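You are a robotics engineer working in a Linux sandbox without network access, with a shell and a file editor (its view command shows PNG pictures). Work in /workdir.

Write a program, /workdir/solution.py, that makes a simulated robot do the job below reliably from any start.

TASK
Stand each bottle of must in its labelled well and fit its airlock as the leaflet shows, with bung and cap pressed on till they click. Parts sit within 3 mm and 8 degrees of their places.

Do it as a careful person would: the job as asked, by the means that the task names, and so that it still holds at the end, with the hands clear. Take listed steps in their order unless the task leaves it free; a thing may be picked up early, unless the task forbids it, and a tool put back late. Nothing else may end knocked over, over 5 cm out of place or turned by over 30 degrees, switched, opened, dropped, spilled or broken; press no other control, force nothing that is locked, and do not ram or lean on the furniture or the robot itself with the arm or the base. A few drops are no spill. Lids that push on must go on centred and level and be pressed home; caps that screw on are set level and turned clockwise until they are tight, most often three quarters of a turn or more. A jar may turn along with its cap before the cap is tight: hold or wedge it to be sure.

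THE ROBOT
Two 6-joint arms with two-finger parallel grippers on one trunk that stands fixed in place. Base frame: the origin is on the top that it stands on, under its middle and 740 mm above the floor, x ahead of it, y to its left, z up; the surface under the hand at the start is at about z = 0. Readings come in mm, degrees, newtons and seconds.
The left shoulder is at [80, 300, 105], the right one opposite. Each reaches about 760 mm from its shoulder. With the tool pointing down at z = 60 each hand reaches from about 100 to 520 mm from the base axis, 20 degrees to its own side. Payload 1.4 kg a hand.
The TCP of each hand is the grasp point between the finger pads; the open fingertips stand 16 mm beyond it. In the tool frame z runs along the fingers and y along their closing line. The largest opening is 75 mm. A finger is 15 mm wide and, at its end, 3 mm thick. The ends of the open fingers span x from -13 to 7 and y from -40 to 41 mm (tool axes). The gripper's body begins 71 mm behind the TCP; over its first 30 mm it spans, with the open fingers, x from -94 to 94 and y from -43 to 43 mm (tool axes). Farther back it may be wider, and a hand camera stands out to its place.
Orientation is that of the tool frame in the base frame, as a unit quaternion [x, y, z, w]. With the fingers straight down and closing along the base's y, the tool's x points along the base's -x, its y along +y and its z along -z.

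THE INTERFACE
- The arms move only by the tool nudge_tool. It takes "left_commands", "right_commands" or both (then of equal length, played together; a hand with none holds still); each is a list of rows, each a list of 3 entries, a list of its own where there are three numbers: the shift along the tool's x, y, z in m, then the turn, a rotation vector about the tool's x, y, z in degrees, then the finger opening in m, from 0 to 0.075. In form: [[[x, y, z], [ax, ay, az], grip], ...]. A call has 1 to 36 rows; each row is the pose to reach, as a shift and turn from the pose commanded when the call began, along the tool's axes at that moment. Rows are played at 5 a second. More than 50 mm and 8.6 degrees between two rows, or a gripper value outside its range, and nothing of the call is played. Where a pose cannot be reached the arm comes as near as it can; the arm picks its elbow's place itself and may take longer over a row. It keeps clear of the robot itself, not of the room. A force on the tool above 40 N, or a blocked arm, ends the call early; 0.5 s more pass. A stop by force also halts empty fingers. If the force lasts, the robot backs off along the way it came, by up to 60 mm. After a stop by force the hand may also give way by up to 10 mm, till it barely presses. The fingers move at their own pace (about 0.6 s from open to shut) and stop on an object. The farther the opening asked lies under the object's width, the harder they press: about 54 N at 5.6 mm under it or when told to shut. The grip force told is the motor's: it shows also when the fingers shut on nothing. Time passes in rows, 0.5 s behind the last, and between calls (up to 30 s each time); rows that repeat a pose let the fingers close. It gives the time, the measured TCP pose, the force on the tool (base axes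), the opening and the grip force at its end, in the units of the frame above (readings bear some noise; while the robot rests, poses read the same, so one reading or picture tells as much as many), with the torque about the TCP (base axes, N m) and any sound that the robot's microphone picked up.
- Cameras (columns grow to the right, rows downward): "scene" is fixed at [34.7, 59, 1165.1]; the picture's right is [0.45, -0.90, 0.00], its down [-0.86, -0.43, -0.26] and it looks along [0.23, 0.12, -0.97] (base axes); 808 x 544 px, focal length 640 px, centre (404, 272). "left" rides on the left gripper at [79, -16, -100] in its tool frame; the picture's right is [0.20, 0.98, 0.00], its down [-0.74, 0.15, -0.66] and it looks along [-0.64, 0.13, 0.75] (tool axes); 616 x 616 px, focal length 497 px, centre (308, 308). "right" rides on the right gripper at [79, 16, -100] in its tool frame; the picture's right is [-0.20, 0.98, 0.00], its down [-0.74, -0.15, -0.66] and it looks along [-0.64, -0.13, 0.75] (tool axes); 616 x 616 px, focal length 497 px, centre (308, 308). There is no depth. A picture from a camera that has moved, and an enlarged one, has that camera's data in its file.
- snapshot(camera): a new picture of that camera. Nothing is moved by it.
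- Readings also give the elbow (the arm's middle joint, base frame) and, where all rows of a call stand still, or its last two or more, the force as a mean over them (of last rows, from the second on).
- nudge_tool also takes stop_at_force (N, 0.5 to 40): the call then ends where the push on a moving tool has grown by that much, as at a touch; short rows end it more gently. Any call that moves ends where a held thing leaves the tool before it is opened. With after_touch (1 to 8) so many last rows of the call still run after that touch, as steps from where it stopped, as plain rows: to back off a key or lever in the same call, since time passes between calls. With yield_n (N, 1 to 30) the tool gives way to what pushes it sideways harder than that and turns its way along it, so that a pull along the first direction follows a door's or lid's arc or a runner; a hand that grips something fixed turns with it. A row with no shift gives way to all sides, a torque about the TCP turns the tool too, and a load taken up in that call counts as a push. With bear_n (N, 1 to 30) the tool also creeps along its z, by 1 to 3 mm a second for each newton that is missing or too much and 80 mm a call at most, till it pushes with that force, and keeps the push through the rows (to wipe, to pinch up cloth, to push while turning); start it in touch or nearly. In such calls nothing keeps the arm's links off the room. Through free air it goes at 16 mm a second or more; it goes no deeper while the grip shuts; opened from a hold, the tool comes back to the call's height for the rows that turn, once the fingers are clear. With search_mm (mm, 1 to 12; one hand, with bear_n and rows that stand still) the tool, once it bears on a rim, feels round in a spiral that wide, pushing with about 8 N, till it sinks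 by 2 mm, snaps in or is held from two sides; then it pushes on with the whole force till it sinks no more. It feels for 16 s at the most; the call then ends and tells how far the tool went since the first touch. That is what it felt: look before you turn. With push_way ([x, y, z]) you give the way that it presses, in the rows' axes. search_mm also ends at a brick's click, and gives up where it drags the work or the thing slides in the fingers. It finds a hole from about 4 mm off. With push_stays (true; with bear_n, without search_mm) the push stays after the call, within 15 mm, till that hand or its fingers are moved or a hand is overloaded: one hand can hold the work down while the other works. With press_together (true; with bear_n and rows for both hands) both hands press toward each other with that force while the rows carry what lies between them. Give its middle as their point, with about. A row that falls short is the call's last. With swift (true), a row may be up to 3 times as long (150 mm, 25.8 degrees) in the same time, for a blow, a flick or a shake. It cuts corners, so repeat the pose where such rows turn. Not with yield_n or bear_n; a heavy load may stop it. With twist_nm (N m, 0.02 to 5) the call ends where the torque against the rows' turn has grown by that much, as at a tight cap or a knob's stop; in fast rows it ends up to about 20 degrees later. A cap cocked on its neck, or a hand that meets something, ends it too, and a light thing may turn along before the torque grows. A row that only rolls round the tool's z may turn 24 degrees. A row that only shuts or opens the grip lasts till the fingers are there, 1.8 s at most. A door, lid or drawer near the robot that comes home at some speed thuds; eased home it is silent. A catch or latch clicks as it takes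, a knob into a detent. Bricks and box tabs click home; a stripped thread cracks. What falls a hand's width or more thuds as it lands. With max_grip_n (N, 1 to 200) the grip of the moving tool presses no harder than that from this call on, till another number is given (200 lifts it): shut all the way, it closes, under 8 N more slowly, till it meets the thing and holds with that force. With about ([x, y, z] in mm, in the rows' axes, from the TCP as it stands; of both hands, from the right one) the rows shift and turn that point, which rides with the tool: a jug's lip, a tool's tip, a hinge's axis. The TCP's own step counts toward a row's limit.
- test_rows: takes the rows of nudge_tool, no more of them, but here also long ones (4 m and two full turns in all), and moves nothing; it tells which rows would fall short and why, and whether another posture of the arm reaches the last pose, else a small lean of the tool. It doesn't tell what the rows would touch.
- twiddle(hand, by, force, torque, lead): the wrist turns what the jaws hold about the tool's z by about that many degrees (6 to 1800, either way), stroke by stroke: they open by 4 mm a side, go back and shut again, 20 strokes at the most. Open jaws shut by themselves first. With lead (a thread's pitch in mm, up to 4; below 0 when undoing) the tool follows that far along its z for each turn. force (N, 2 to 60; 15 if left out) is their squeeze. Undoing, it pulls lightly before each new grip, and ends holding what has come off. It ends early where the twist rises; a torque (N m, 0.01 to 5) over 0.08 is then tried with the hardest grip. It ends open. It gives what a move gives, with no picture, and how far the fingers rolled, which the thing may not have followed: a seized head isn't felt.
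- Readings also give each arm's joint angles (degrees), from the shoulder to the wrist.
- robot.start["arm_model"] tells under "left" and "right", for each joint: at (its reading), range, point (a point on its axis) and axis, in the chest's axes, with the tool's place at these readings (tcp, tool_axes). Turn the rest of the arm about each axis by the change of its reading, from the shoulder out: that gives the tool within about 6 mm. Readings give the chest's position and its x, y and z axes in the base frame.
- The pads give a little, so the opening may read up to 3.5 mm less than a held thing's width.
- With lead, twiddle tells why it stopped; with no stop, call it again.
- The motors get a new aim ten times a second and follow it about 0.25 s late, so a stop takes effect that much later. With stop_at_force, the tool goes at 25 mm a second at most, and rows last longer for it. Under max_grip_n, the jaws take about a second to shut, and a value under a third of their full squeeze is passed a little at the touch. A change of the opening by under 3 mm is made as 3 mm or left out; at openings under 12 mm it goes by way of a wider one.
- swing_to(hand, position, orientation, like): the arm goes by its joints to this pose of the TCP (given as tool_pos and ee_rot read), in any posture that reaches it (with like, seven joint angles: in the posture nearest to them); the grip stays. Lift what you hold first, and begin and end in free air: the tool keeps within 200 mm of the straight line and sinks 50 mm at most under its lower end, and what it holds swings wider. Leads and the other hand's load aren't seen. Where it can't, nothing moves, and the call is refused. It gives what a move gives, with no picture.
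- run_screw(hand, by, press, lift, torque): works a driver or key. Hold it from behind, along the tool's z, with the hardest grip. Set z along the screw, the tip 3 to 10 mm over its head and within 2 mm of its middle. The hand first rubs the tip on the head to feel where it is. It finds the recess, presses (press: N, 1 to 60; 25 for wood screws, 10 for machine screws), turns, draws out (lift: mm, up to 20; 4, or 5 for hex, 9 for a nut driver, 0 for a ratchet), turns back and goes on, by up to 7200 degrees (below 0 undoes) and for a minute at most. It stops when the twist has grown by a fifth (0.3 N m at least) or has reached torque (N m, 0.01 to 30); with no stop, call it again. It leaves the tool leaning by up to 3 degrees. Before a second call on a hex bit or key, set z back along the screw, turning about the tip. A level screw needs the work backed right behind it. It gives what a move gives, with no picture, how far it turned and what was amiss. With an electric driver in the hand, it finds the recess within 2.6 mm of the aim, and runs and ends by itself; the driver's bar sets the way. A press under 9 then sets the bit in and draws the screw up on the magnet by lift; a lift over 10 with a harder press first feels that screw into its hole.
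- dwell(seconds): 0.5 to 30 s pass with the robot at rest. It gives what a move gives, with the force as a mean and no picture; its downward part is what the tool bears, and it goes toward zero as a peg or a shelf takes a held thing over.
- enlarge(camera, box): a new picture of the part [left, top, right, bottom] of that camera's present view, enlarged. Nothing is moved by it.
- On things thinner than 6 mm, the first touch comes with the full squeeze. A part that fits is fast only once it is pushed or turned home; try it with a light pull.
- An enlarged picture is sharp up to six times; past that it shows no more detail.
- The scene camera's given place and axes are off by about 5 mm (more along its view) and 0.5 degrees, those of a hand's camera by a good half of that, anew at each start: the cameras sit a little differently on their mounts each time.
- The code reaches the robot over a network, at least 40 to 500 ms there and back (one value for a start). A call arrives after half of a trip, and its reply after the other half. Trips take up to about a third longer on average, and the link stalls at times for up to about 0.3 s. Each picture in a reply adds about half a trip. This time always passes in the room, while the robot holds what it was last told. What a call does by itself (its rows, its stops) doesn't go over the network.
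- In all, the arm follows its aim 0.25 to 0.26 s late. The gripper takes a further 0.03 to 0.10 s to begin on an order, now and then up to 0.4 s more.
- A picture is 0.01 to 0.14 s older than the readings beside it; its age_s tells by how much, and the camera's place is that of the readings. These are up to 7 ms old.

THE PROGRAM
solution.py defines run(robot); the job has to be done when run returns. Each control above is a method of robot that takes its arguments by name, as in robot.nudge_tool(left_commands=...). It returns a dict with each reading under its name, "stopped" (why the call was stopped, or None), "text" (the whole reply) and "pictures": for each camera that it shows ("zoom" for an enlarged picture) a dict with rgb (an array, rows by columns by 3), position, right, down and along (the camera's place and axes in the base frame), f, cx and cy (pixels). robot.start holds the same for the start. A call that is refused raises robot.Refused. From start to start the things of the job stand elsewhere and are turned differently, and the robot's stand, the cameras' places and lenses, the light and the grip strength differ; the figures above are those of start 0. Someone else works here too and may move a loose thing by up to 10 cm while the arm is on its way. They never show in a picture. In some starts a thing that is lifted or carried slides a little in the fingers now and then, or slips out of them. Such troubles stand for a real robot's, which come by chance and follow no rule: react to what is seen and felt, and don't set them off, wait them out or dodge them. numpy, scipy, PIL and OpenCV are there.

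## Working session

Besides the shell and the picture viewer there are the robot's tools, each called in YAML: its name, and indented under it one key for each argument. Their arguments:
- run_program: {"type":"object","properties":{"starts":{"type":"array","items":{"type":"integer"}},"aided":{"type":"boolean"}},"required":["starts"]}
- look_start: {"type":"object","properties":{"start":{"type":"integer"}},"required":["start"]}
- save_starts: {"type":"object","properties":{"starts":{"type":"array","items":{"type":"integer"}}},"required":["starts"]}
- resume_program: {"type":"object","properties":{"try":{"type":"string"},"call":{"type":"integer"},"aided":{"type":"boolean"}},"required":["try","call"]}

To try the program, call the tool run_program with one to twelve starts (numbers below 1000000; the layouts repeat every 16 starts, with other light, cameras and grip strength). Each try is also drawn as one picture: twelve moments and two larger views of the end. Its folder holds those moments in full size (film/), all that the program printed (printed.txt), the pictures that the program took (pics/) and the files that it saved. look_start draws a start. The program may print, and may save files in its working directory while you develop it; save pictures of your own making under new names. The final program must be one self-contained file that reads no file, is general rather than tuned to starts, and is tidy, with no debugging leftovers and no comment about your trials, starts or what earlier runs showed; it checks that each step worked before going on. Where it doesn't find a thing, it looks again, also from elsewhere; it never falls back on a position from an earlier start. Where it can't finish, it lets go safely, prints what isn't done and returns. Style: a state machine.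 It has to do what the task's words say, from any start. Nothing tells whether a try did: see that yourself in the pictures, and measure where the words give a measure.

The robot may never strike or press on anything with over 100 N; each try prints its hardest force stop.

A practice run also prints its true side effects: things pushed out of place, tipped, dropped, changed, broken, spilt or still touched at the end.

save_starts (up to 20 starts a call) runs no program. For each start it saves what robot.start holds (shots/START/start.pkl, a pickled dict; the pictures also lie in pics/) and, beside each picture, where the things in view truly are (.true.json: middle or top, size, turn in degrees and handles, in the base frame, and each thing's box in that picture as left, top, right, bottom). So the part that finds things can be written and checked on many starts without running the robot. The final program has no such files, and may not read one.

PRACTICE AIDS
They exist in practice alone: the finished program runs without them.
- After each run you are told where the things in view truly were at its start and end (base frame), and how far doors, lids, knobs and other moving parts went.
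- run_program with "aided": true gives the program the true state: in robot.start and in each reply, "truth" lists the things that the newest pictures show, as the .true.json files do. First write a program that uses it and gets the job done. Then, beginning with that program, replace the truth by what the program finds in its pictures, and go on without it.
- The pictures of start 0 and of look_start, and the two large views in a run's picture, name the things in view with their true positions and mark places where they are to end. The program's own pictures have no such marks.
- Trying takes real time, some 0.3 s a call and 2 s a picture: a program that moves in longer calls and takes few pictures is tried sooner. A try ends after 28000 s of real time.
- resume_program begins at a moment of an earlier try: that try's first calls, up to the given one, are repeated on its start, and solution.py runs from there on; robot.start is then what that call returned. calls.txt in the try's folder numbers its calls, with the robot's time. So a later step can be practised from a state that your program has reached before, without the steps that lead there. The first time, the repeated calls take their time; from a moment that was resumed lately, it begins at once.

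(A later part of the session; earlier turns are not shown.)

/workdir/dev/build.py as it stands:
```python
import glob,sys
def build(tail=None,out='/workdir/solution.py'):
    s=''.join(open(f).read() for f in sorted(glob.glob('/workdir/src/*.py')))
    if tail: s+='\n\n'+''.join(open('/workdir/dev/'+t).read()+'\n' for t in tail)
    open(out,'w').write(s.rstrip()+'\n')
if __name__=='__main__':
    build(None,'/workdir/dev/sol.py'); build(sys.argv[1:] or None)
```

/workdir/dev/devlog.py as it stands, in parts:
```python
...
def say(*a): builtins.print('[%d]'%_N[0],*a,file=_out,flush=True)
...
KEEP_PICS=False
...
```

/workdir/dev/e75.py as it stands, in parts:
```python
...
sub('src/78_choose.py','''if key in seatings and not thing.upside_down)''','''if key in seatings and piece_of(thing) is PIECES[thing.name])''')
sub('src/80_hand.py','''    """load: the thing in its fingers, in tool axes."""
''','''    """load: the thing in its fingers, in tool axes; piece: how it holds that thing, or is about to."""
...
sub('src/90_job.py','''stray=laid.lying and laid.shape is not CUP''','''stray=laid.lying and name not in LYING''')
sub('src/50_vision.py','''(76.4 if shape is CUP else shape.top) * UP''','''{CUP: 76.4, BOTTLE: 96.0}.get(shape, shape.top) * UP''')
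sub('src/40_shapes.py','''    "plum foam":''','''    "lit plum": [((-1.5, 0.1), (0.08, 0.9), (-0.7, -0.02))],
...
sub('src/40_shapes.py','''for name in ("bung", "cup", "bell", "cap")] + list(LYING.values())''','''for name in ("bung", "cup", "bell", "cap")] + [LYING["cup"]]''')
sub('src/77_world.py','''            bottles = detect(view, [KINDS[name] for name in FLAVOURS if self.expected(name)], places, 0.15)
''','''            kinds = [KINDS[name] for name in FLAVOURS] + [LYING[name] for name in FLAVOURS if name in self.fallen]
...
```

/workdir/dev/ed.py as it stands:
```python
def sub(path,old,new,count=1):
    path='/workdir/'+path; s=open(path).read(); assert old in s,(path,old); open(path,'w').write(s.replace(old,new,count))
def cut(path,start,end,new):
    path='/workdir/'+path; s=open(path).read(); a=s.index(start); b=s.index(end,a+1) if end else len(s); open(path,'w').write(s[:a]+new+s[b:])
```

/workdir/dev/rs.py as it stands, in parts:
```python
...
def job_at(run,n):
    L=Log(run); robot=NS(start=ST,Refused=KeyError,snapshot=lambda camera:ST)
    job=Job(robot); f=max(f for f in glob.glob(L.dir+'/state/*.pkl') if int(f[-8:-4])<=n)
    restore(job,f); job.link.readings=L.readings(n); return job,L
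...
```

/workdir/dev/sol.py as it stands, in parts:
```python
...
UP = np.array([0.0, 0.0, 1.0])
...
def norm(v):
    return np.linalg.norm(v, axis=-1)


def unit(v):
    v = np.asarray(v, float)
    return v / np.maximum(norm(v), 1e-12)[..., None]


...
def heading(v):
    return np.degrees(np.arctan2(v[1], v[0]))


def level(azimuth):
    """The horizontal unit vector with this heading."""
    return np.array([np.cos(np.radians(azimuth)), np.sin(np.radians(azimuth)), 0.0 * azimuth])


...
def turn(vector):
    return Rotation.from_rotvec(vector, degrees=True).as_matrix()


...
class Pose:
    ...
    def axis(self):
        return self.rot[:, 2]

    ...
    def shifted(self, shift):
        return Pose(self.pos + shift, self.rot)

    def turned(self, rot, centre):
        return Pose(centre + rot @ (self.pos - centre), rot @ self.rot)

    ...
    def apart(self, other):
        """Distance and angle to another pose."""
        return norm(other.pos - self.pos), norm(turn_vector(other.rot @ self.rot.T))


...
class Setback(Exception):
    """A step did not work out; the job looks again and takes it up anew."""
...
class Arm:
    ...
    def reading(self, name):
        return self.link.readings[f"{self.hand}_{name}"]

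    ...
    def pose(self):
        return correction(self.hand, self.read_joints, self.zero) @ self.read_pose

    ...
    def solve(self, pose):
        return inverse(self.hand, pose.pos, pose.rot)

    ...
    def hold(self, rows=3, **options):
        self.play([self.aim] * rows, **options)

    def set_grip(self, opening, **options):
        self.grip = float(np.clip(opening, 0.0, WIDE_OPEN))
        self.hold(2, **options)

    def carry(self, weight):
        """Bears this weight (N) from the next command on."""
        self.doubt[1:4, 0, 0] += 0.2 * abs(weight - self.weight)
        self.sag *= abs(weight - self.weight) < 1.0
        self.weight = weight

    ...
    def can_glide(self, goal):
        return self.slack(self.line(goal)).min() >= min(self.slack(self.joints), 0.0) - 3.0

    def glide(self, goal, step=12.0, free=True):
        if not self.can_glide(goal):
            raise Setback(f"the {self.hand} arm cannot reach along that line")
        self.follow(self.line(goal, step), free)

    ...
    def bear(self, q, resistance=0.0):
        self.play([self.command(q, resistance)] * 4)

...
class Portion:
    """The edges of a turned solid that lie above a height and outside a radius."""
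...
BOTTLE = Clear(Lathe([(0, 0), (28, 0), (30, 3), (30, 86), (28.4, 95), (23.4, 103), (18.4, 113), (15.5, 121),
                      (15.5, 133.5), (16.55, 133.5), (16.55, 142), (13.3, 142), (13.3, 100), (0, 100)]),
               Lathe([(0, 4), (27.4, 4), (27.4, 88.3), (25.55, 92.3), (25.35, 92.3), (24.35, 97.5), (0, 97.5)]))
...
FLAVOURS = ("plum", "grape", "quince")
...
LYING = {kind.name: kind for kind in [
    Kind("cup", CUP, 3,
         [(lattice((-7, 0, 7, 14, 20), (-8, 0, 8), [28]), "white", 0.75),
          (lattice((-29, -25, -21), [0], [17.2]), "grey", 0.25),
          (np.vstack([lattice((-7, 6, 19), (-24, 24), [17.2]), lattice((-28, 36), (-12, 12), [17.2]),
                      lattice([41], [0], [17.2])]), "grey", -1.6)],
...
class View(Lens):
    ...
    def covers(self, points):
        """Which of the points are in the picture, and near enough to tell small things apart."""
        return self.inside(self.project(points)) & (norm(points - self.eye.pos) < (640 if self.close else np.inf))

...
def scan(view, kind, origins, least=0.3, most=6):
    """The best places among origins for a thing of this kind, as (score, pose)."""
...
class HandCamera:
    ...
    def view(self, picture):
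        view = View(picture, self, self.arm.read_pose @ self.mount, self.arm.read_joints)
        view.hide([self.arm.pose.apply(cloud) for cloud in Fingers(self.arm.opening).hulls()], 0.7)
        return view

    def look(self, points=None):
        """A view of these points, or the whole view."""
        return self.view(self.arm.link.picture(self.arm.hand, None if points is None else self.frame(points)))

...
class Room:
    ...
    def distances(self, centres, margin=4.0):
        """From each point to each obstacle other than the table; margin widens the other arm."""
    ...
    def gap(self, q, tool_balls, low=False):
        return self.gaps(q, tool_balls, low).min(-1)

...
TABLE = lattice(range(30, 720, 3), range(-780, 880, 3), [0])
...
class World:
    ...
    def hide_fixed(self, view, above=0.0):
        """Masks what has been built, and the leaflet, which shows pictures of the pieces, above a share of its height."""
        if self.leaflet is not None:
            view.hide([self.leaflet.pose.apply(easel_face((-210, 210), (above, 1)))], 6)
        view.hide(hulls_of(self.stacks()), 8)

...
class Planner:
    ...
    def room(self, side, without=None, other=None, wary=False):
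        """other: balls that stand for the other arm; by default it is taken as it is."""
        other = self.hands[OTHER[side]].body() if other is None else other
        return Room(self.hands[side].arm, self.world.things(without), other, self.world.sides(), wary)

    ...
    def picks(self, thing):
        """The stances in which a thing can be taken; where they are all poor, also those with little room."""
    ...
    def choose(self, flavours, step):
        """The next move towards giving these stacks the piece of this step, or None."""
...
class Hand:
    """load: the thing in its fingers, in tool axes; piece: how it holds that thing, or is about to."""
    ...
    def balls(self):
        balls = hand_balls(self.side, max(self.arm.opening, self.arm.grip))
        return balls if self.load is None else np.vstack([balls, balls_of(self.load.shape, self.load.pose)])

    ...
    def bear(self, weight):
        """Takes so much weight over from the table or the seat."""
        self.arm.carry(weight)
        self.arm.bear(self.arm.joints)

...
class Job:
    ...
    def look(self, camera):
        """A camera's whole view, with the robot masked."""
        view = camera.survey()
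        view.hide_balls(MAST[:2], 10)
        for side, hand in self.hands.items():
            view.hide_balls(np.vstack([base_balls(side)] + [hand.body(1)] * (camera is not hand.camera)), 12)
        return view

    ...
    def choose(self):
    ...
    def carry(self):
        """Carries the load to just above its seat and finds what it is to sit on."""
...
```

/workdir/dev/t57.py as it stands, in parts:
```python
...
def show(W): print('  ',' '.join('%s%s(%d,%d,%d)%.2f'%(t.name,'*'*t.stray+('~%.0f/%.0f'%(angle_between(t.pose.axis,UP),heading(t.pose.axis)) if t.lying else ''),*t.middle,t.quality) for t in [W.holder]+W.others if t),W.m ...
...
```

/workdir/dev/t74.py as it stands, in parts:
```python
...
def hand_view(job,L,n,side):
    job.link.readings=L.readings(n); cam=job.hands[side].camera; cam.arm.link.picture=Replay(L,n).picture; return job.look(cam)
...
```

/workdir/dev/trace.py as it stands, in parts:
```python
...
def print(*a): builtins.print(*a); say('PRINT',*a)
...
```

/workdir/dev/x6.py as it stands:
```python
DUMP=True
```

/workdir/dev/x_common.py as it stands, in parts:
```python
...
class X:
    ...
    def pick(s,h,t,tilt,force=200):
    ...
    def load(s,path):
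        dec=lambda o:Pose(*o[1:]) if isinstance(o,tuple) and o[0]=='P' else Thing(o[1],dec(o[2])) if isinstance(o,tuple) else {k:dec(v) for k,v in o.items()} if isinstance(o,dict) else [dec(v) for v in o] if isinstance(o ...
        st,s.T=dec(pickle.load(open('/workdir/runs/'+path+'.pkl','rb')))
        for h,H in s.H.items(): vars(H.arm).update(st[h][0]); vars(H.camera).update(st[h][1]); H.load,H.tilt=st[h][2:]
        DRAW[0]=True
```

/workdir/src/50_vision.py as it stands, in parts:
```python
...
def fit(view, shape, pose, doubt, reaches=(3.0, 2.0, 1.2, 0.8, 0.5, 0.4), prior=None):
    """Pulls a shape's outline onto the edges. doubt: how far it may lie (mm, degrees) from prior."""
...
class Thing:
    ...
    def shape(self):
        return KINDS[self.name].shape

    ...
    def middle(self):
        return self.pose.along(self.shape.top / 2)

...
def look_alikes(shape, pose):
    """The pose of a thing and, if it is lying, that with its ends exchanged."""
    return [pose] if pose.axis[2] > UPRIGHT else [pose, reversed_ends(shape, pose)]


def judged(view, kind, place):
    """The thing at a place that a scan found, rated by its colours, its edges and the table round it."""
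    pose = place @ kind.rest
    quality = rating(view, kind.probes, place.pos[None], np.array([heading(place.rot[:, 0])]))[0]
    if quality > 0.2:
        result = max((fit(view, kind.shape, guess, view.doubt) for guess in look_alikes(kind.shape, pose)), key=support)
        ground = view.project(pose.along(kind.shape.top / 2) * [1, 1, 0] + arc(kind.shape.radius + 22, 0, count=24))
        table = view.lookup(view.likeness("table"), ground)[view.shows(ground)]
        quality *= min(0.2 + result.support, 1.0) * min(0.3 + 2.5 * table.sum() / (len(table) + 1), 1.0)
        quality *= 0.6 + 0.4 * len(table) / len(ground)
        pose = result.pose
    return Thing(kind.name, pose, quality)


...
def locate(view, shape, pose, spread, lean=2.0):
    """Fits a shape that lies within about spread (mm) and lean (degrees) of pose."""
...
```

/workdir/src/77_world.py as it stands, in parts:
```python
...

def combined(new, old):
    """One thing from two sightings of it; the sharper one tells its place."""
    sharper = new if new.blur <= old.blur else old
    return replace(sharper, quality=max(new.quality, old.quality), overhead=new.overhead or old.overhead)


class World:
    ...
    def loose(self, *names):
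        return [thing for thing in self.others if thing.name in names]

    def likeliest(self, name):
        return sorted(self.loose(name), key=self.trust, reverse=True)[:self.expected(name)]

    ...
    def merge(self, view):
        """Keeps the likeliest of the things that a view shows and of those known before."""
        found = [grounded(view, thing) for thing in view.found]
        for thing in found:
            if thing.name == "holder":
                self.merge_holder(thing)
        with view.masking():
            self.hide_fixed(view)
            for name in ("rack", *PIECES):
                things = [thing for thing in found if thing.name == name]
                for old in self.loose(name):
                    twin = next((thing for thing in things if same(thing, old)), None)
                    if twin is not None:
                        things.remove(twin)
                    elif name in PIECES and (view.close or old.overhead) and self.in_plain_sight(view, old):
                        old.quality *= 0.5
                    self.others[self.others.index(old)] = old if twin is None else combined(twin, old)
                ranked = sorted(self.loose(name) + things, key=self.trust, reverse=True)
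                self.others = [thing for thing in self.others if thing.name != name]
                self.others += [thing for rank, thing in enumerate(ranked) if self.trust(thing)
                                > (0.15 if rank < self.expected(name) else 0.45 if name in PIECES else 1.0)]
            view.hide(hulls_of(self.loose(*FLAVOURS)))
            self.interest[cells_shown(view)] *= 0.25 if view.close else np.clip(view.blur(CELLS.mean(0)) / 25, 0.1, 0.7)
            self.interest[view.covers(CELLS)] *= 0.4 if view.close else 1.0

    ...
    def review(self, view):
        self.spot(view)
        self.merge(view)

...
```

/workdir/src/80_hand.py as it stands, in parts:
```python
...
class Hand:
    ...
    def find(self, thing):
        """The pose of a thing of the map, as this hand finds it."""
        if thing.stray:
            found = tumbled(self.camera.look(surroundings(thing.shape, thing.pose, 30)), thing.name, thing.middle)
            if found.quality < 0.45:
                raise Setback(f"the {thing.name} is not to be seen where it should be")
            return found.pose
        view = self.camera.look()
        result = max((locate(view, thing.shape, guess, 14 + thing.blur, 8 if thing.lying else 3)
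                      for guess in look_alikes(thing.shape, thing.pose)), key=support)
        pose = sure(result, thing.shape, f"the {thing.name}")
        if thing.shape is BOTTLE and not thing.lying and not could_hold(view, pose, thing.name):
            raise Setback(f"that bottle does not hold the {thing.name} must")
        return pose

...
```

View /tmp/a.png

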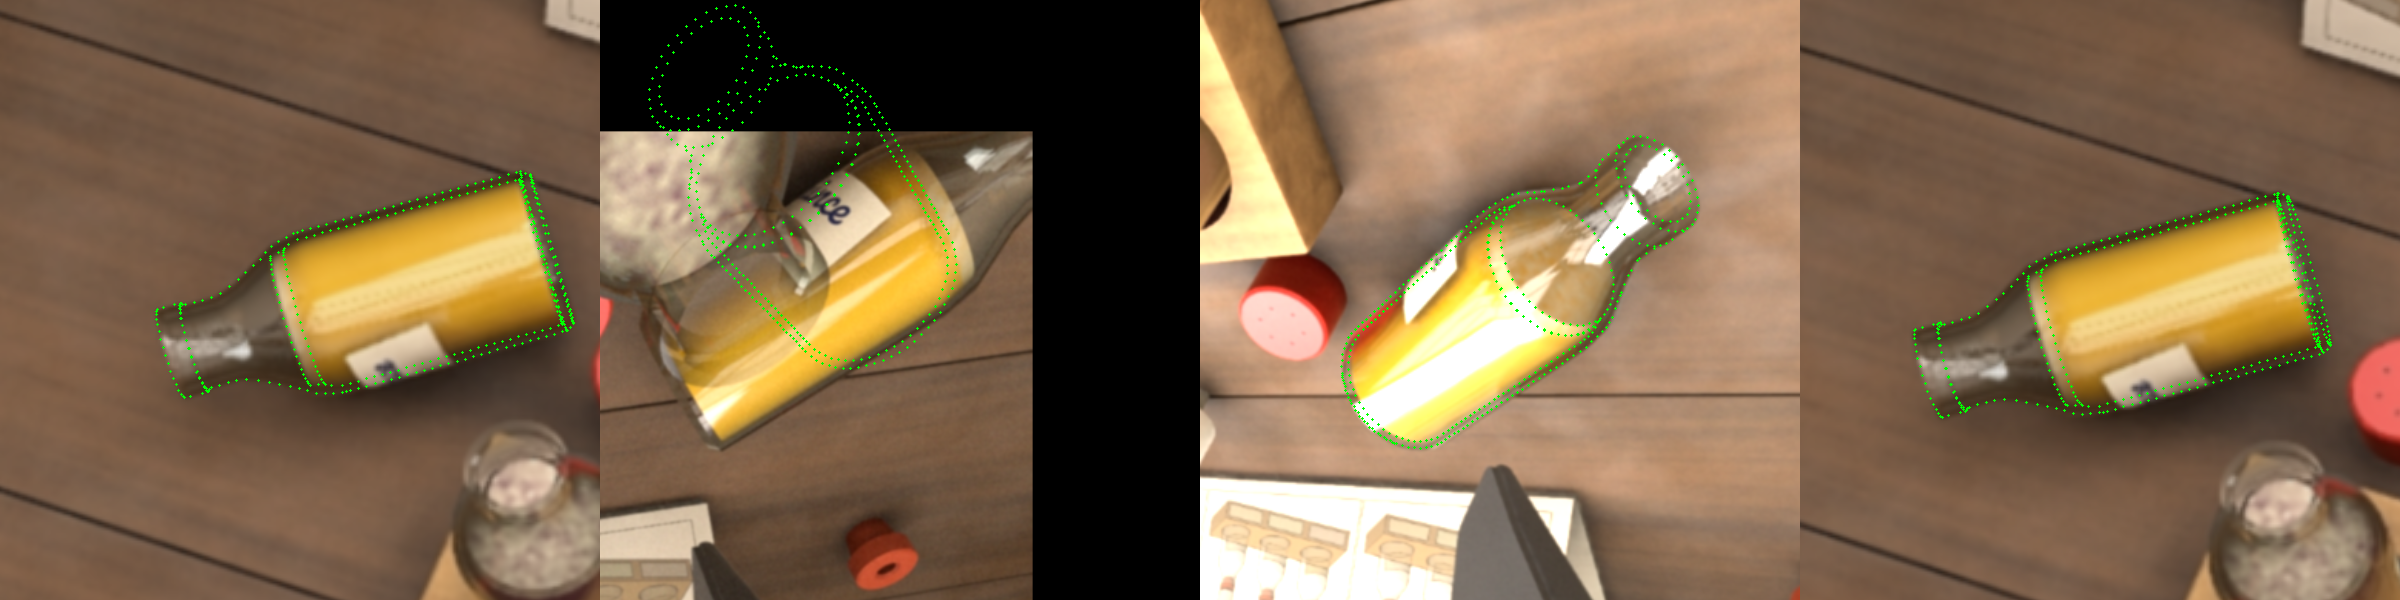

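```bash
cd /workdir && export OMP_NUM_THREADS=1 OPENBLAS_NUM_THREADS=1; cat > dev/e76.py <<'E'
from ed import *
sub('src/50_vision.py','''def judged(view, kind, place):''','''def either_way(view, shape, pose, spread, lean):
    """Locates a thing that may lie the other way round. A bottle's ends are told apart by its neck."""
    def merit(result):
        neck = fit(view, Portion(shape, 100), result.pose, np.full(6, 0.1), [0.5]).support if shape is BOTTLE else 0.0
        return result.support + neck

    return max((locate(view, shape, guess, spread, lean) for guess in look_alikes(shape, pose)), key=merit)


def judged(view, kind, place):''')
sub('src/50_vision.py','''        result = max((fit(view, kind.shape, guess, view.doubt) for guess in look_alikes(kind.shape, pose)), key=support)
''','''        if kind.shape is BOTTLE and kind.yaws:
            result = either_way(view, BOTTLE, pose, 16.0, 8.0)
            quality *= result.sight ** 2
        else:
            result = max((fit(view, kind.shape, guess, view.doubt) for guess in look_alikes(kind.shape, pose)), key=support)
''')
sub('src/80_hand.py','''        result = max((locate(view, thing.shape, guess, 14 + thing.blur, 8 if thing.lying else 3)
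                      for guess in look_alikes(thing.shape, thing.pose)), key=support)
''','''        result = either_way(view, thing.shape, thing.pose, 14 + thing.blur, 8 if thing.lying else 3)
''')
sub('src/77_world.py','''                ranked = sorted(self.loose(name) + things, key=self.trust, reverse=True)
''','''                ranked = apart(sorted(self.loose(name) + things, key=self.trust, reverse=True))
''')
sub('src/77_world.py','''def combined(new, old):''','''def apart(things):
    """The things without those that take up the place of one before them."""
    kept = []
    for thing in things:
        if all(norm((thing.middle - other.middle)[:2]) > 1.5 * min(thing.shape.radius, 30) for other in kept):
            kept.append(thing)
    return kept


def combined(new, old):''')
E
cd dev && python3 e76.py && cd .. && python3 dev/build.py devlog.py trace.py x6.py; cat > dev/t75.py <<'E'
from t74 import *
job,L=job_at('050_start94',236); W=job.world
for n in (237,248,253,258,269,274,280,286):
    c,k,r=L.L[n]
    if c!='snapshot': print(n,c); continue
    v=look(job,L,n) if k['camera']=='scene' else hand_view(job,L,n,k['camera'])
    t0=time.time(); W.review(v); print(n,k,'%.1f'%(time.time()-t0),[(t.name,round(t.quality,2)) for t in v.found if t.name in FLAVOURS],[(t.middle.round(),t.pose.axis.round(2),round(t.quality,2)) for t in W.loose('quince')])
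    if n==237:
        P=job.planner; t=W.likeliest('quince')[0]
        f=lambda d:' '.join('%s%d:%.0f'%(k[0][0],k[1],s.cost) for k,s in sorted(d.items()))
        print(f(P.picks(t))); t0=time.time(); m=P.choose(['quince'],0); print(m and (m.pick.hand,m.pick.tilt,m.cost,m.put.cost,m.flavour,m.goal.pos,m.goal.axis),time.time()-t0)
show(W)
E
python3 dev/t75.py | sed 's/np.float64//g; s/array//g'
```

```text
237 {'camera': 'scene'} 3.5 [('quince', (0.17))] [(([381.,   6.,  30.]), ([-1.  , -0.01,  0.  ]), (0.17))]
l-91:6 l-84:2 l-77:0 l-70:1 l-63:2 l-56:2 l-49:3 l-42:11 r-91:8 r-84:2 r-77:1 r-70:1 r-63:3 r-56:3 r-49:4 r-42:5 r-35:12
('left', np.int64(-56), (20.713568687907177), (4.210889418988865), None, ([210.  , 102.86,   0.  ]), ([0., 0., 1.])) 5.883687496185303
248 {'camera': 'right'} 2.1 [] [(([381.,   6.,  30.]), ([-1.  , -0.01,  0.  ]), (0.17))]
253 {'camera': 'left'} 2.9 [('quince', (0.54))] [(([381.,   6.,  30.]), ([-1.  , -0.01,  0.  ]), (0.54))]
258 {'camera': 'scene'} 3.2 [('quince', (0.83))] [(([397.,   8.,  30.]), ([-0.57,  0.82,  0.  ]), (0.83))]
269 nudge_tool
274 nudge_tool
280 nudge_tool
286 nudge_tool
   holder(313,-202,19)0.70 rack(436,-525,4)0.95 quince~90/125(396,7,30)0.83 bung(586,102,14)0.94 bung(125,0,14)0.94 bung(209,-26,14)0.93 cup(584,-498,32)0.83 cup(474,-669,32)0.78 cup(471,-187,32)0.59 bell(437,-319,16)0.95 bell(354,-527,16)0.95 bell(301,-677,16)0.91 cap(407,-98,12)0.95 cap(292,-513,12)0.95 cap(335,-424,12)0.88 []
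```

```bash
cd /workdir && export OMP_NUM_THREADS=1 OPENBLAS_NUM_THREADS=1; cat > dev/t76.py <<'E'
from t74 import *
job,L=job_at('050_start94',236); W=job.world
v=look(job,L,237); K=LYING['quince']
places=TABLE[v.covers(TABLE+20*UP)]
W.hide_fixed(v)
for sc,place in scan(v,K,places):
    t=judged(v,K,place); r=either_way(v,BOTTLE,place@K.rest,16,8)
    print(round(sc,2),place.pos,heading(place.rot[:,0]).round(),round(t.quality,2),t.pose.axis.round(2),r.support,r.sight)
E
python3 dev/t76.py
```

```text
0.81 [390.  30.   0.] 128.0 0.14 [-0.59  0.81 -0.01] 0.680161943319838 0.47591522157996147
0.49 [432.   6.   0.] 0.0 0.17 [-0.95 -0.01 -0.3 ] 0.47255369928400953 0.8073217726396917
```

```bash
cd /workdir && export OMP_NUM_THREADS=1 OPENBLAS_NUM_THREADS=1; cat > dev/e77.py <<'E'
from ed import *
sub('src/50_vision.py','''            quality *= result.sight ** 2
''','''            quality *= min(result.sight / 0.7, 1.0) * np.clip(4 * result.support - 1.4, 0, 1)
''')
sub('src/77_world.py','''    """One thing from two sightings of it; the sharper one tells its place."""
    sharper = new if new.blur <= old.blur else old
''','''    """One thing from two sightings of it; the sharper one tells its place, unless it is much the poorer."""
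    sharper, other = (new, old) if new.blur <= old.blur else (old, new)
    sharper = other if other.lying and other.quality > 1.6 * sharper.quality else sharper
''')
E
cd dev && python3 e77.py && cd .. && python3 dev/build.py devlog.py trace.py x6.py; python3 dev/t75.py | sed 's/np.float64//g; s/array//g' | head -6
cat > dev/x11.py <<'E'
DUMP=False; KEEP_PICS=True
_rnd=[None]; _todo={}
_tr=Hand.travel
def _travel(self,room,goal):
    n=self.load and self.load.name
    if _rnd[0] is None:
        _rnd[0]=np.random.default_rng(int(abs(self.arm.reading('tool_pos')[0])*1000)%9973)
        for k in FLAVOURS: _todo[k]=1
    if n in _todo and abs(goal-self.arm.joints).max()>10:
        del _todo[n]
        # practice: lay the bottle over where it stood
        with suppress(Setback):
            here=self.arm.pose; foot=(here@self.load.pose).pos
            self.arm.glide(here.shifted((3-foot[2])*UP),free=False); self.bear(0.0); here=self.arm.pose
            way=unit(here.axis*[1,1,0])*_rnd[0].choice([-1,-1,1]); rim=(here@self.load.pose).pos*[1,1,0]+28*way
            for a in (12,24,36):
                g=here.shifted(turn(a*np.cross(UP,way))@(here.pos-rim)+rim-here.pos).turned(np.eye(3),rim)
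                self.arm.set_grip(0.0,max_grip_n=8) if a==12 else 0
                self.arm.glide(g.shifted(3*UP),free=False)
        self.arm.set_grip(60.0,max_grip_n=200); self.arm.hold(8)
        say('DROPPED',n,self.arm.pose.pos.round()); raise Setback('practice drop of the '+n)
    return _tr(self,room,goal)
Hand.travel=_travel
STOP_AT=('choose',lambda j: j.step>0)
E
```

```text
237 {'camera': 'scene'} 3.1 [('quince', (0.43))] [(([397.,   8.,  30.]), ([-0.59,  0.81,  0.  ]), (0.43))]
l-84:5 l-77:0 l-70:0 l-63:0 l-56:0 l-49:0 l-42:0 l-35:6 r-119:33 r-112:7 r-105:7 r-98:7 r-91:6 r-84:5 r-77:5 r-70:7 r-63:26 r70:8 r77:5 r84:4 r91:3 r98:3 r105:4 r112:5 r119:6 r126:7 r133:10
('left', np.int64(-42), (17.405652417722724), (3.1831580038740563), None, ([290.  , 142.86,   0.  ]), ([0., 0., 1.])) 5.59774374961853
248 {'camera': 'right'} 2.1 [] [(([397.,   8.,  30.]), ([-0.59,  0.81,  0.  ]), (0.43))]
253 {'camera': 'left'} 3.0 [('quince', (0.54))] [(([397.,   8.,  30.]), ([-0.59,  0.81,  0.  ]), (0.54))]
258 {'camera': 'scene'} 3.2 [('quince', (0.83))] [(([397.,   8.,  30.]), ([-0.59,  0.81,  0.  ]), (0.83))]
```

```bash
cd /workdir && export OMP_NUM_THREADS=1 OPENBLAS_NUM_THREADS=1; ls runs/050_start94/state; cat > dev/x12.py <<'E'
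DUMP=False; KEEP_PICS=True
RESUME='050_start94/state/0236'
STOP_AT=('choose',lambda j: j.step>0)
E
python3 dev/build.py devlog.py trace.py x12.py; sed -n 232,238p runs/050_start94/calls.txt
```

```text
0084.pkl
0139.pkl
0201.pkl
0236.pkl
0338.pkl
0428.pkl
0524.pkl
0619.pkl
0715.pkl
0788.pkl
232 445.5 s nudge_tool
233 446.4 s swing_to
234 447.9 s nudge_tool
235 449.1 s nudge_tool
236 454.2 s nudge_tool
237 454.4 s snapshot
238 454.8 s enlarge
```

resume_program:
  try: "050_start94"
  call: 236

```text
start 94: the program ran to its end; ended at 654 s after 107 calls; force stops 0; side effects: none; picture: runs/051_start94/film.png
truly, at the start (base frame, mm): bottle holder middle [310.0, -200.0, 19.0], turned -90.0 degrees; plum must bottle middle [154.0, -209.0, 71.0], turned 58.0 degrees; airlock cup middle [580.0, -492.0, 32.0], turned -35.0 degrees; airlock bell middle [300.0, -671.0, 17.0], turned -154.0 degrees; grape must bottle middle [133.0, 93.0, 71.0], turned 130.0 degrees; airlock cup middle [467.0, -184.0, 32.0], turned -5.0 degrees; airlock bell middle [352.0, -523.0, 17.0], turned -125.0 degrees; quince must bottle middle [436.0, -1.0, 71.0], turned -64.0 degrees; airlock cup middle [472.0, -662.0, 32.0], turned 128.0 degrees; airlock bell middle [433.0, -315.0, 17.0], turned 56.0 degrees; rubber bung middle [122.0, 1.0, 14.0], turned 84.0 degrees; airlock cap middle [404.0, -95.0, 12.0], turned -175.0 degrees; rubber bung middle [580.0, 106.0, 14.0], turned -27.0 degrees; airlock cap middle [291.0, -509.0, 12.0], turned 54.0 degrees; rubber bung middle [206.0, -25.0, 14.0], turned -85.0 degrees; airlock cap middle [333.0, -420.0, 12.0], turned 64.0 degrees
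truly, at the end (base frame, mm): bottle holder middle [310.0, -200.0, 19.0], turned -90.0 degrees; plum must bottle middle [308.0, -104.0, 81.0], turned 76.0 degrees; airlock cup middle [580.0, -492.0, 32.0], turned -35.0 degrees; airlock bell middle [300.0, -671.0, 17.0], turned -154.0 degrees; grape must bottle middle [309.0, -200.0, 81.0], turned 72.0 degrees; airlock cup middle [467.0, -184.0, 32.0], turned -5.0 degrees; airlock bell middle [352.0, -523.0, 17.0], turned -125.0 degrees; quince must bottle middle [310.0, -295.0, 81.0], turned 128.0 degrees; airlock cup middle [472.0, -662.0, 32.0], turned 128.0 degrees; airlock bell middle [433.0, -315.0, 17.0], turned 56.0 degrees; rubber bung middle [122.0, 1.0, 14.0], turned 84.0 degrees; airlock cap middle [404.0, -95.0, 12.0], turned -175.0 degrees; rubber bung middle [580.0, 106.0, 14.0], turned -27.0 degrees; airlock cap middle [291.0, -509.0, 12.0], turned 54.0 degrees; rubber bung middle [206.0, -25.0, 14.0], turned -85.0 degrees; airlock cap middle [333.0, -420.0, 12.0], turned 64.0 degrees
solution.py:966: RuntimeWarning: Mean of empty slice.
  self.sight, self.count = shown.mean(), shown.sum()
  ret = ret.dtype.type(ret / rcount)
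```

```bash
cd /workdir && grep -vE "trim|text: None|map \+" runs/051_start94/dev.txt | cut -c1-170 | head -60; cd dev; cat > e78.py <<'E'
from ed import *
sub('src/50_vision.py','shown.mean(), shown.sum()\n','shown.sum() / max(len(shown), 1), shown.sum()\n')
E
python3 e78.py
```

```text
[2] STATE choose t=454
[12]   MOVE quince [397.   8.  30.] left tilt -42 cost 0.2+3.2 -> None [290. 143.   0.]
[12] STATE fetch t=454
[14]     fit BOTTLE s0.63 v1.00 at [374.1  36.6  30.7] lean [-34.2  46. ] moved 2.1 0.9
[14]     fit BOTTLE s0.59 v1.00 at [446.3 -61.5  32. ] lean [ 33.4 -46.5] moved 4.6 1.2
[14]   FOUND quince [-1.9 -0.5  0.7] lean [-34.2  46. ] blur 3.5
[19]     fit BOTTLE s0.56 v1.00 at [374.2  37.1  30.9] lean [-34.1  46. ] moved 0.5 0.1
[24]     fit BOTTLE s0.48 v0.97 at [372.9  35.7  31. ] lean [-34.   46.1] moved 1.9 0.2
[26]     fit BOTTLE s0.48 v0.97 at [372.9  35.6  30.9] lean [-34.   46.1] moved 0.2 0.0
[28]   shut 59.7 59.1 lever [-2.55 -0.    3.07]
[31]     fit BOTTLE s0.49 v0.86 at [373.5  36.1  74.7] lean [-34.6  45.7] moved 0.4 0.6
[31] STATE lay_down t=504
[34]     fit BOTTLE s0.52 v0.86 at [289.8 143.5 150.1] lean [ 0.1 -0.5] moved 0.2 0.4
[44] STATE choose t=536
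[54]   MOVE quince [291. 143.  71.] right tilt 35 cost 0.0+0.1 -> quince [ 313. -299.   10.]
[54] STATE fetch t=536
[58]     fit BOTTLE s0.74 v0.69 at [286.4 151.5 111.2] lean [-0.1 -1.2] moved 10.8 1.2
[58]   flavour quince [[0.0, 0.0, 0.46], [0.13, 0.0, 0.32]]
[58]   FOUND quince [-4.4  8.7  4.7] lean [-0.1 -1.2] blur 2.0
[62]     fit BOTTLE s0.74 v0.71 at [285.3 150.8 111.7] lean [ 0.  -1.3] moved 1.3 0.1
[67]     fit BOTTLE s0.71 v0.73 at [284.4 150.8 111.5] lean [ 0.1 -1.1] moved 0.9 0.1
[69]   shut 32.4 58.5 lever [-2.85  0.    3.66]
[72]     fit BOTTLE s0.69 v0.67 at [285.9 148.9 161.7] lean [-0.6 -1.9] moved 0.6 0.4
[72] STATE carry t=584
[76]     fit BOTTLE s0.77 v0.87 at [ 317.5 -299.5  168.8] lean [1.  0.4] moved 5.1 0.7
[76]     fit HOLDER s0.91 v0.38 at [ 314.8 -202.7   43.5] lean [0.3 0.5] moved 5.6 0.6
[76]     fit HOLDER s0.90 v0.39 at [ 314.8 -202.7   43.5] lean [0.3 0.5] moved 0.0 0.0
[76]   measure [-1.72 -0.52 45.95] opening 32.4
[76] STATE insert t=602
[80]     fit BOTTLE s0.75 v0.89 at [ 315.7 -298.   158.2] lean [0.4 0.6] moved 0.7 0.4
[80]     fit HOLDER s0.89 v0.41 at [ 314.4 -202.8   43.2] lean [0.4 0.6] moved 0.5 0.1
[80]   measure [-0.31 -0.17 35.64] opening 32.4
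[85]     fit BOTTLE s0.75 v0.90 at [ 314.8 -297.8  153.3] lean [0.2 0.6] moved 0.7 0.1
[85]     fit HOLDER s0.88 v0.39 at [ 314.5 -203.1   42.9] lean [0.5 0.5] moved 0.4 0.1
[85]   measure [ 0.07  0.36 30.99] opening 32.4
[87]     fit ~BOTTLE s0.68 v0.89 at [ 314.5 -297.9  127.9] lean [0.2 0.5] moved 0.8 0.0
[87]     fit HOLDER s0.89 v0.33 at [ 314.6 -203.    42.4] lean [0.5 0.6] moved 0.5 0.0
[87]   measure [ 0.32  0.55 21.55] opening 32.4
[89]     fit ~BOTTLE s0.70 v0.90 at [ 315.3 -297.4  111.7] lean [0.4 0.5] moved 0.9 0.2
[89]     fit HOLDER s0.87 v0.31 at [ 315.2 -203.1   42.7] lean [0.4 0.6] moved 0.7 0.1
[89]   measure [1.14 0.48 4.96] opening 32.4
[89] STATE centre t=622
[94]     fit ~BOTTLE s0.71 v0.90 at [ 315.  -299.3  108. ] lean [0.2 0.7] moved 0.4 0.0
[94]     fit HOLDER s0.92 v0.30 at [ 315.2 -202.8   42.3] lean [0.3 0.6] moved 0.5 0.1
[94]   measure [-1.29  0.49  1.67] opening 32.4
[94]   beside [-2.73 -0.8   0.  ]
[100]     fit ~BOTTLE s0.70 v0.91 at [ 313.4 -295.5  108.3] lean [-0.2  0.7] moved 1.0 0.2
[100]     fit HOLDER s0.96 v0.30 at [ 315.2 -202.7   42.1] lean [0.3 0.6] moved 0.2 0.1
[100]   measure [2.33 1.48 2.12] opening 32.4
[100]   beside [0.5  0.05 0.  ]
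[101] STATE release t=642
[104] STATE verify t=646
[105]     fit ~BOTTLE s0.75 v0.89 at [ 314.8 -297.   107.3] lean [0.3 0.1] moved 1.7 0.5
[105]     fit HOLDER s0.94 v0.31 at [ 315.3 -202.5   42. ] lean [0.3 0.6] moved 0.2 0.0
[105]   beside [ 0.17 -0.17  0.  ]
[105]   INSPECT quince [1.3  0.87 1.27] [ 0.17 -0.17] ang 0.5 True
[106] STATE choose t=654
```

View /workdir/runs/051_start94/film.png

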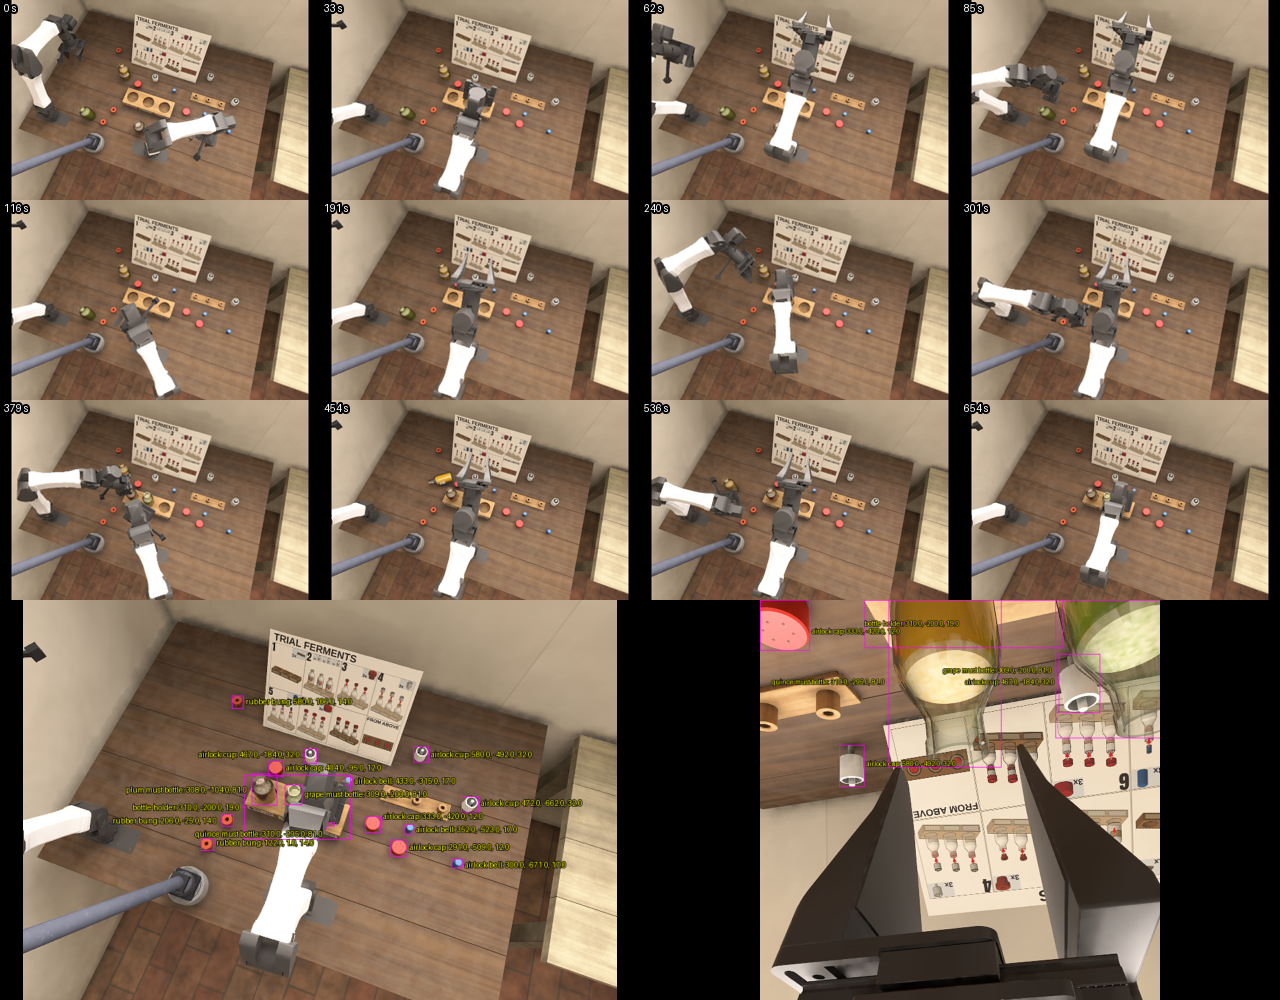

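```bash
cd /workdir && export OMP_NUM_THREADS=1 OPENBLAS_NUM_THREADS=1; cat > dev/x11.py <<'E'
DUMP=False; KEEP_PICS=True
_rnd=[None]; _todo={}
_tr=Hand.travel
def _travel(self,room,goal):
    n=self.load and self.load.name
    if _rnd[0] is None:
        _rnd[0]=np.random.default_rng(int(abs(self.arm.reading('tool_pos')[0])*1000)%9973)
        for k in FLAVOURS: _todo[k]=1
    if n in _todo and abs(goal-self.arm.joints).max()>10:
        del _todo[n]
        here=self.arm.pose; opts=[]
        for az in range(0,360,30):
            g=here.turned(turn(28*np.cross(UP,level(az))),here.pos)
            land=here.pos*[1,1,0]+np.outer([0,50,100],level(az))+30*UP
            if self.arm.can_glide(g) and room.gap(self.arm.solve(g),self.balls())>5: opts.append((min(room.distances(land).min(),70)+_rnd[0].uniform(0,20),az,g))
        if opts:
            g=max(opts,key=lambda o:o[0])[2]; self.arm.glide(g)
        self.arm.set_grip(75.0,max_grip_n=200); self.arm.carry(0.0); self.arm.hold(8)
        say('DROPPED',n,self.arm.pose.pos.round()); raise Setback('practice drop of the '+n)
    return _tr(self,room,goal)
Hand.travel=_travel
STOP_AT=('choose',lambda j: j.step>0)
E
python3 dev/build.py devlog.py trace.py x11.py
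```

```text
(no output)
```

run_program:
  starts: [105,96,99,101]

```text
start 105: the program ran to its end; ended at 839 s after 433 calls; force stops 0; side effects: none; picture: runs/052_start105/film.png
truly, at the start (base frame, mm): bottle holder middle [301.0, 77.0, 19.0], turned 72.0 degrees; plum must bottle middle [428.0, 436.0, 71.0], turned 16.0 degrees; airlock cup middle [386.0, -152.0, 32.0], turned 125.0 degrees; airlock bell middle [434.0, -14.0, 17.0], turned 76.0 degrees; grape must bottle middle [179.0, 319.0, 71.0], turned 89.0 degrees; airlock cup middle [626.0, -254.0, 32.0], turned -172.0 degrees; airlock bell middle [347.0, -218.0, 17.0], turned 135.0 degrees; quince must bottle middle [456.0, 63.0, 71.0], turned 168.0 degrees; airlock cup middle [449.0, -104.0, 32.0], turned -152.0 degrees; airlock bell middle [371.0, -469.0, 17.0], turned 121.0 degrees; rubber bung middle [138.0, -8.0, 14.0], turned 8.0 degrees; airlock cap middle [187.0, -298.0, 12.0], turned -16.0 degrees; rubber bung middle [275.0, 404.0, 14.0], turned -89.0 degrees; airlock cap middle [256.0, -215.0, 12.0], turned -24.0 degrees; rubber bung middle [372.0, 303.0, 14.0], turned 138.0 degrees; airlock cap middle [256.0, -302.0, 12.0], turned -122.0 degrees
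truly, at the end (base frame, mm): bottle holder middle [301.0, 77.0, 19.0], turned 72.0 degrees; plum must bottle middle [273.0, -14.0, 81.0], turned -98.0 degrees; airlock bell middle [433.0, -37.0, 17.0], turned 38.0 degrees; grape must bottle middle [303.0, 77.0, 81.0], turned 55.0 degrees; airlock cup middle [626.0, -254.0, 32.0], turned -172.0 degrees; quince must bottle middle [331.0, 168.0, 81.0], turned -155.0 degrees; airlock cup middle [449.0, -104.0, 32.0], turned -152.0 degrees; airlock bell middle [371.0, -469.0, 17.0], turned 121.0 degrees; rubber bung middle [138.0, -8.0, 14.0], turned 8.0 degrees; airlock cap middle [187.0, -298.0, 12.0], turned -16.0 degrees; rubber bung middle [275.0, 404.0, 14.0], turned -89.0 degrees; airlock cap middle [256.0, -215.0, 12.0], turned -24.0 degrees; rubber bung middle [372.0, 303.0, 14.0], turned 138.0 degrees; airlock cap middle [256.0, -302.0, 12.0], turned -122.0 degrees; airlock holder middle [440.0, -320.0, 15.0], turned -90.0 degrees; leaflet middle [680.0, 26.0, 133.0], turned -88.0 degrees
Setback in carry: practice drop of the quince
Setback in carry: the right arm was stopped: stopped in row 17 (right hand): the arm was blocked; the commanded pose is now the measured one
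Setback in carry: no free way for the right arm
Setback in carry: practice drop of the plum

start 96: the program ran to its end; ended at 893 s after 439 calls; force stops 0; side effects: none; picture: runs/052_start96/film.png
truly, at the start (base frame, mm): bottle holder middle [294.0, 241.0, 19.0], turned 76.0 degrees; plum must bottle middle [368.0, -8.0, 71.0], turned -62.0 degrees; airlock cup middle [169.0, -84.0, 32.0], turned 111.0 degrees; airlock bell middle [215.0, 55.0, 17.0], turned 24.0 degrees; grape must bottle middle [486.0, 436.0, 71.0], turned 124.0 degrees; airlock cup middle [323.0, -251.0, 32.0], turned 118.0 degrees; airlock bell middle [392.0, -212.0, 17.0], turned 153.0 degrees; quince must bottle middle [308.0, 494.0, 71.0], turned -150.0 degrees; airlock cup middle [540.0, -229.0, 17.0], turned -141.0 degrees; airlock bell middle [524.0, -177.0, 17.0], turned 77.0 degrees; rubber bung middle [470.0, 218.0, 14.0], turned 75.0 degrees; airlock cap middle [261.0, -76.0, 12.0], turned -95.0 degrees; rubber bung middle [155.0, 445.0, 14.0], turned 136.0 degrees; airlock cap middle [599.0, -41.0, 12.0], turned -127.0 degrees; rubber bung middle [408.0, 464.0, 14.0], turned -148.0 degrees; airlock holder middle [451.0, -237.0, 15.0], turned -92.0 degrees
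truly, at the end (base frame, mm): bottle holder middle [294.0, 241.0, 19.0], turned 76.0 degrees; plum must bottle middle [272.0, 146.0, 81.0], turned -53.0 degrees; airlock cup middle [169.0, -84.0, 32.0], turned 111.0 degrees; airlock bell middle [215.0, 55.0, 17.0], turned 24.0 degrees; grape must bottle middle [293.0, 240.0, 81.0], turned -88.0 degrees; airlock cup middle [323.0, -251.0, 32.0], turned 118.0 degrees; airlock bell middle [392.0, -212.0, 17.0], turned 153.0 degrees; quince must bottle middle [318.0, 331.0, 81.0], turned -149.0 degrees; airlock cup middle [540.0, -229.0, 17.0], turned -141.0 degrees; airlock bell middle [524.0, -177.0, 17.0], turned 77.0 degrees; rubber bung middle [470.0, 218.0, 14.0], turned 75.0 degrees; airlock cap middle [261.0, -76.0, 12.0], turned -95.0 degrees; rubber bung middle [155.0, 445.0, 14.0], turned 136.0 degrees; airlock cap middle [599.0, -41.0, 12.0], turned -127.0 degrees; rubber bung middle [408.0, 464.0, 14.0], turned -148.0 degrees; airlock cap middle [263.0, -421.0, 12.0], turned 29.0 degrees
Setback in carry: practice drop of the plum
Setback in carry: practice drop of the grape
Setback in carry: practice drop of the quince

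start 99: the program ran to its end; ended at 697 s after 399 calls; force stops 0; side effects: none; picture: runs/052_start99/film.png
truly, at the start (base frame, mm): bottle holder middle [210.0, -116.0, 19.0], turned -176.0 degrees; plum must bottle middle [419.0, 28.0, 71.0], turned 172.0 degrees; airlock cup middle [307.0, -572.0, 32.0], turned -57.0 degrees; airlock bell middle [294.0, -285.0, 17.0], turned -17.0 degrees; grape must bottle middle [108.0, 68.0, 71.0], turned -48.0 degrees; airlock cup middle [397.0, -226.0, 32.0], turned 5.0 degrees; airlock bell middle [489.0, -302.0, 17.0], turned 69.0 degrees; quince must bottle middle [439.0, -107.0, 71.0], turned 8.0 degrees; airlock cup middle [135.0, -582.0, 32.0], turned 118.0 degrees; rubber bung middle [163.0, -264.0, 14.0], turned -72.0 degrees; airlock cap middle [336.0, -225.0, 12.0], turned -70.0 degrees; rubber bung middle [518.0, 245.0, 14.0], turned -54.0 degrees; airlock cap middle [323.0, -714.0, 12.0], turned 101.0 degrees; rubber bung middle [445.0, 163.0, 14.0], turned 65.0 degrees; airlock cap middle [311.0, -352.0, 12.0], turned 93.0 degrees; airlock holder middle [440.0, -520.0, 15.0], turned -90.0 degrees
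truly, at the end (base frame, mm): bottle holder middle [211.0, -116.0, 19.0], turned -176.0 degrees; plum must bottle middle [306.0, -109.0, 81.0], turned 174.0 degrees; airlock cup middle [307.0, -572.0, 32.0], turned -57.0 degrees; airlock bell middle [294.0, -285.0, 17.0], turned -17.0 degrees; grape must bottle middle [211.0, -115.0, 81.0], turned -136.0 degrees; airlock cup middle [397.0, -226.0, 32.0], turned 5.0 degrees; airlock bell middle [489.0, -302.0, 17.0], turned 69.0 degrees; quince must bottle middle [115.0, -123.0, 81.0], turned 24.0 degrees; airlock cup middle [135.0, -582.0, 32.0], turned 118.0 degrees; airlock bell middle [334.0, -413.0, 17.0], turned 142.0 degrees; rubber bung middle [163.0, -264.0, 14.0], turned -72.0 degrees; airlock cap middle [336.0, -225.0, 12.0], turned -70.0 degrees; rubber bung middle [518.0, 245.0, 14.0], turned -54.0 degrees; airlock cap middle [323.0, -714.0, 12.0], turned 101.0 degrees; rubber bung middle [445.0, 163.0, 14.0], turned 65.0 degrees; airlock cap middle [311.0, -352.0, 12.0], turned 93.0 degrees
Setback in carry: practice drop of the quince
Setback in carry: practice drop of the grape
Setback in carry: practice drop of the plum

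start 101: the program ran to its end; ended at 863 s after 412 calls; force stops 0; side effects: none; picture: runs/052_start101/film.png
truly, at the start (base frame, mm): bottle holder middle [256.0, -52.0, 19.0], turned -20.0 degrees; plum must bottle middle [207.0, 289.0, 71.0], turned 127.0 degrees; airlock cup middle [236.0, -277.0, 32.0], turned 98.0 degrees; grape must bottle middle [443.0, 400.0, 71.0], turned -159.0 degrees; airlock cup middle [208.0, -399.0, 32.0], turned -6.0 degrees; airlock bell middle [544.0, -444.0, 17.0], turned -109.0 degrees; quince must bottle middle [197.0, 110.0, 71.0], turned 112.0 degrees; airlock cup middle [150.0, -275.0, 32.0], turned 118.0 degrees; airlock bell middle [318.0, -234.0, 17.0], turned -7.0 degrees; rubber bung middle [403.0, 198.0, 14.0], turned 34.0 degrees; airlock cap middle [286.0, -535.0, 12.0], turned -93.0 degrees; rubber bung middle [317.0, 132.0, 14.0], turned -2.0 degrees; airlock cap middle [305.0, -453.0, 12.0], turned 156.0 degrees; rubber bung middle [400.0, 125.0, 14.0], turned -81.0 degrees; airlock cap middle [351.0, -357.0, 12.0], turned 36.0 degrees; airlock holder middle [440.0, -320.0, 15.0], turned -90.0 degrees
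truly, at the end (base frame, mm): bottle holder middle [256.0, -53.0, 19.0], turned -19.0 degrees; plum must bottle middle [164.0, -21.0, 81.0], turned 6.0 degrees; airlock cup middle [236.0, -277.0, 32.0], turned 98.0 degrees; airlock bell middle [276.0, -183.0, 17.0], turned -92.0 degrees; grape must bottle middle [254.0, -54.0, 81.0], turned 124.0 degrees; airlock cup middle [208.0, -399.0, 32.0], turned -6.0 degrees; airlock bell middle [544.0, -444.0, 17.0], turned -109.0 degrees; quince must bottle middle [345.0, -85.0, 81.0], turned 102.0 degrees; airlock cup middle [150.0, -275.0, 32.0], turned 118.0 degrees; airlock bell middle [318.0, -234.0, 17.0], turned -7.0 degrees; rubber bung middle [403.0, 198.0, 14.0], turned 34.0 degrees; airlock cap middle [286.0, -535.0, 12.0], turned -93.0 degrees; rubber bung middle [317.0, 132.0, 14.0], turned -2.0 degrees; airlock cap middle [305.0, -453.0, 12.0], turned 156.0 degrees; rubber bung middle [400.0, 125.0, 14.0], turned -81.0 degrees; airlock cap middle [351.0, -357.0, 12.0], turned 36.0 degrees
Setback in carry: practice drop of the plum
Setback in carry: practice drop of the grape
Setback in carry: practice drop of the quince
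```

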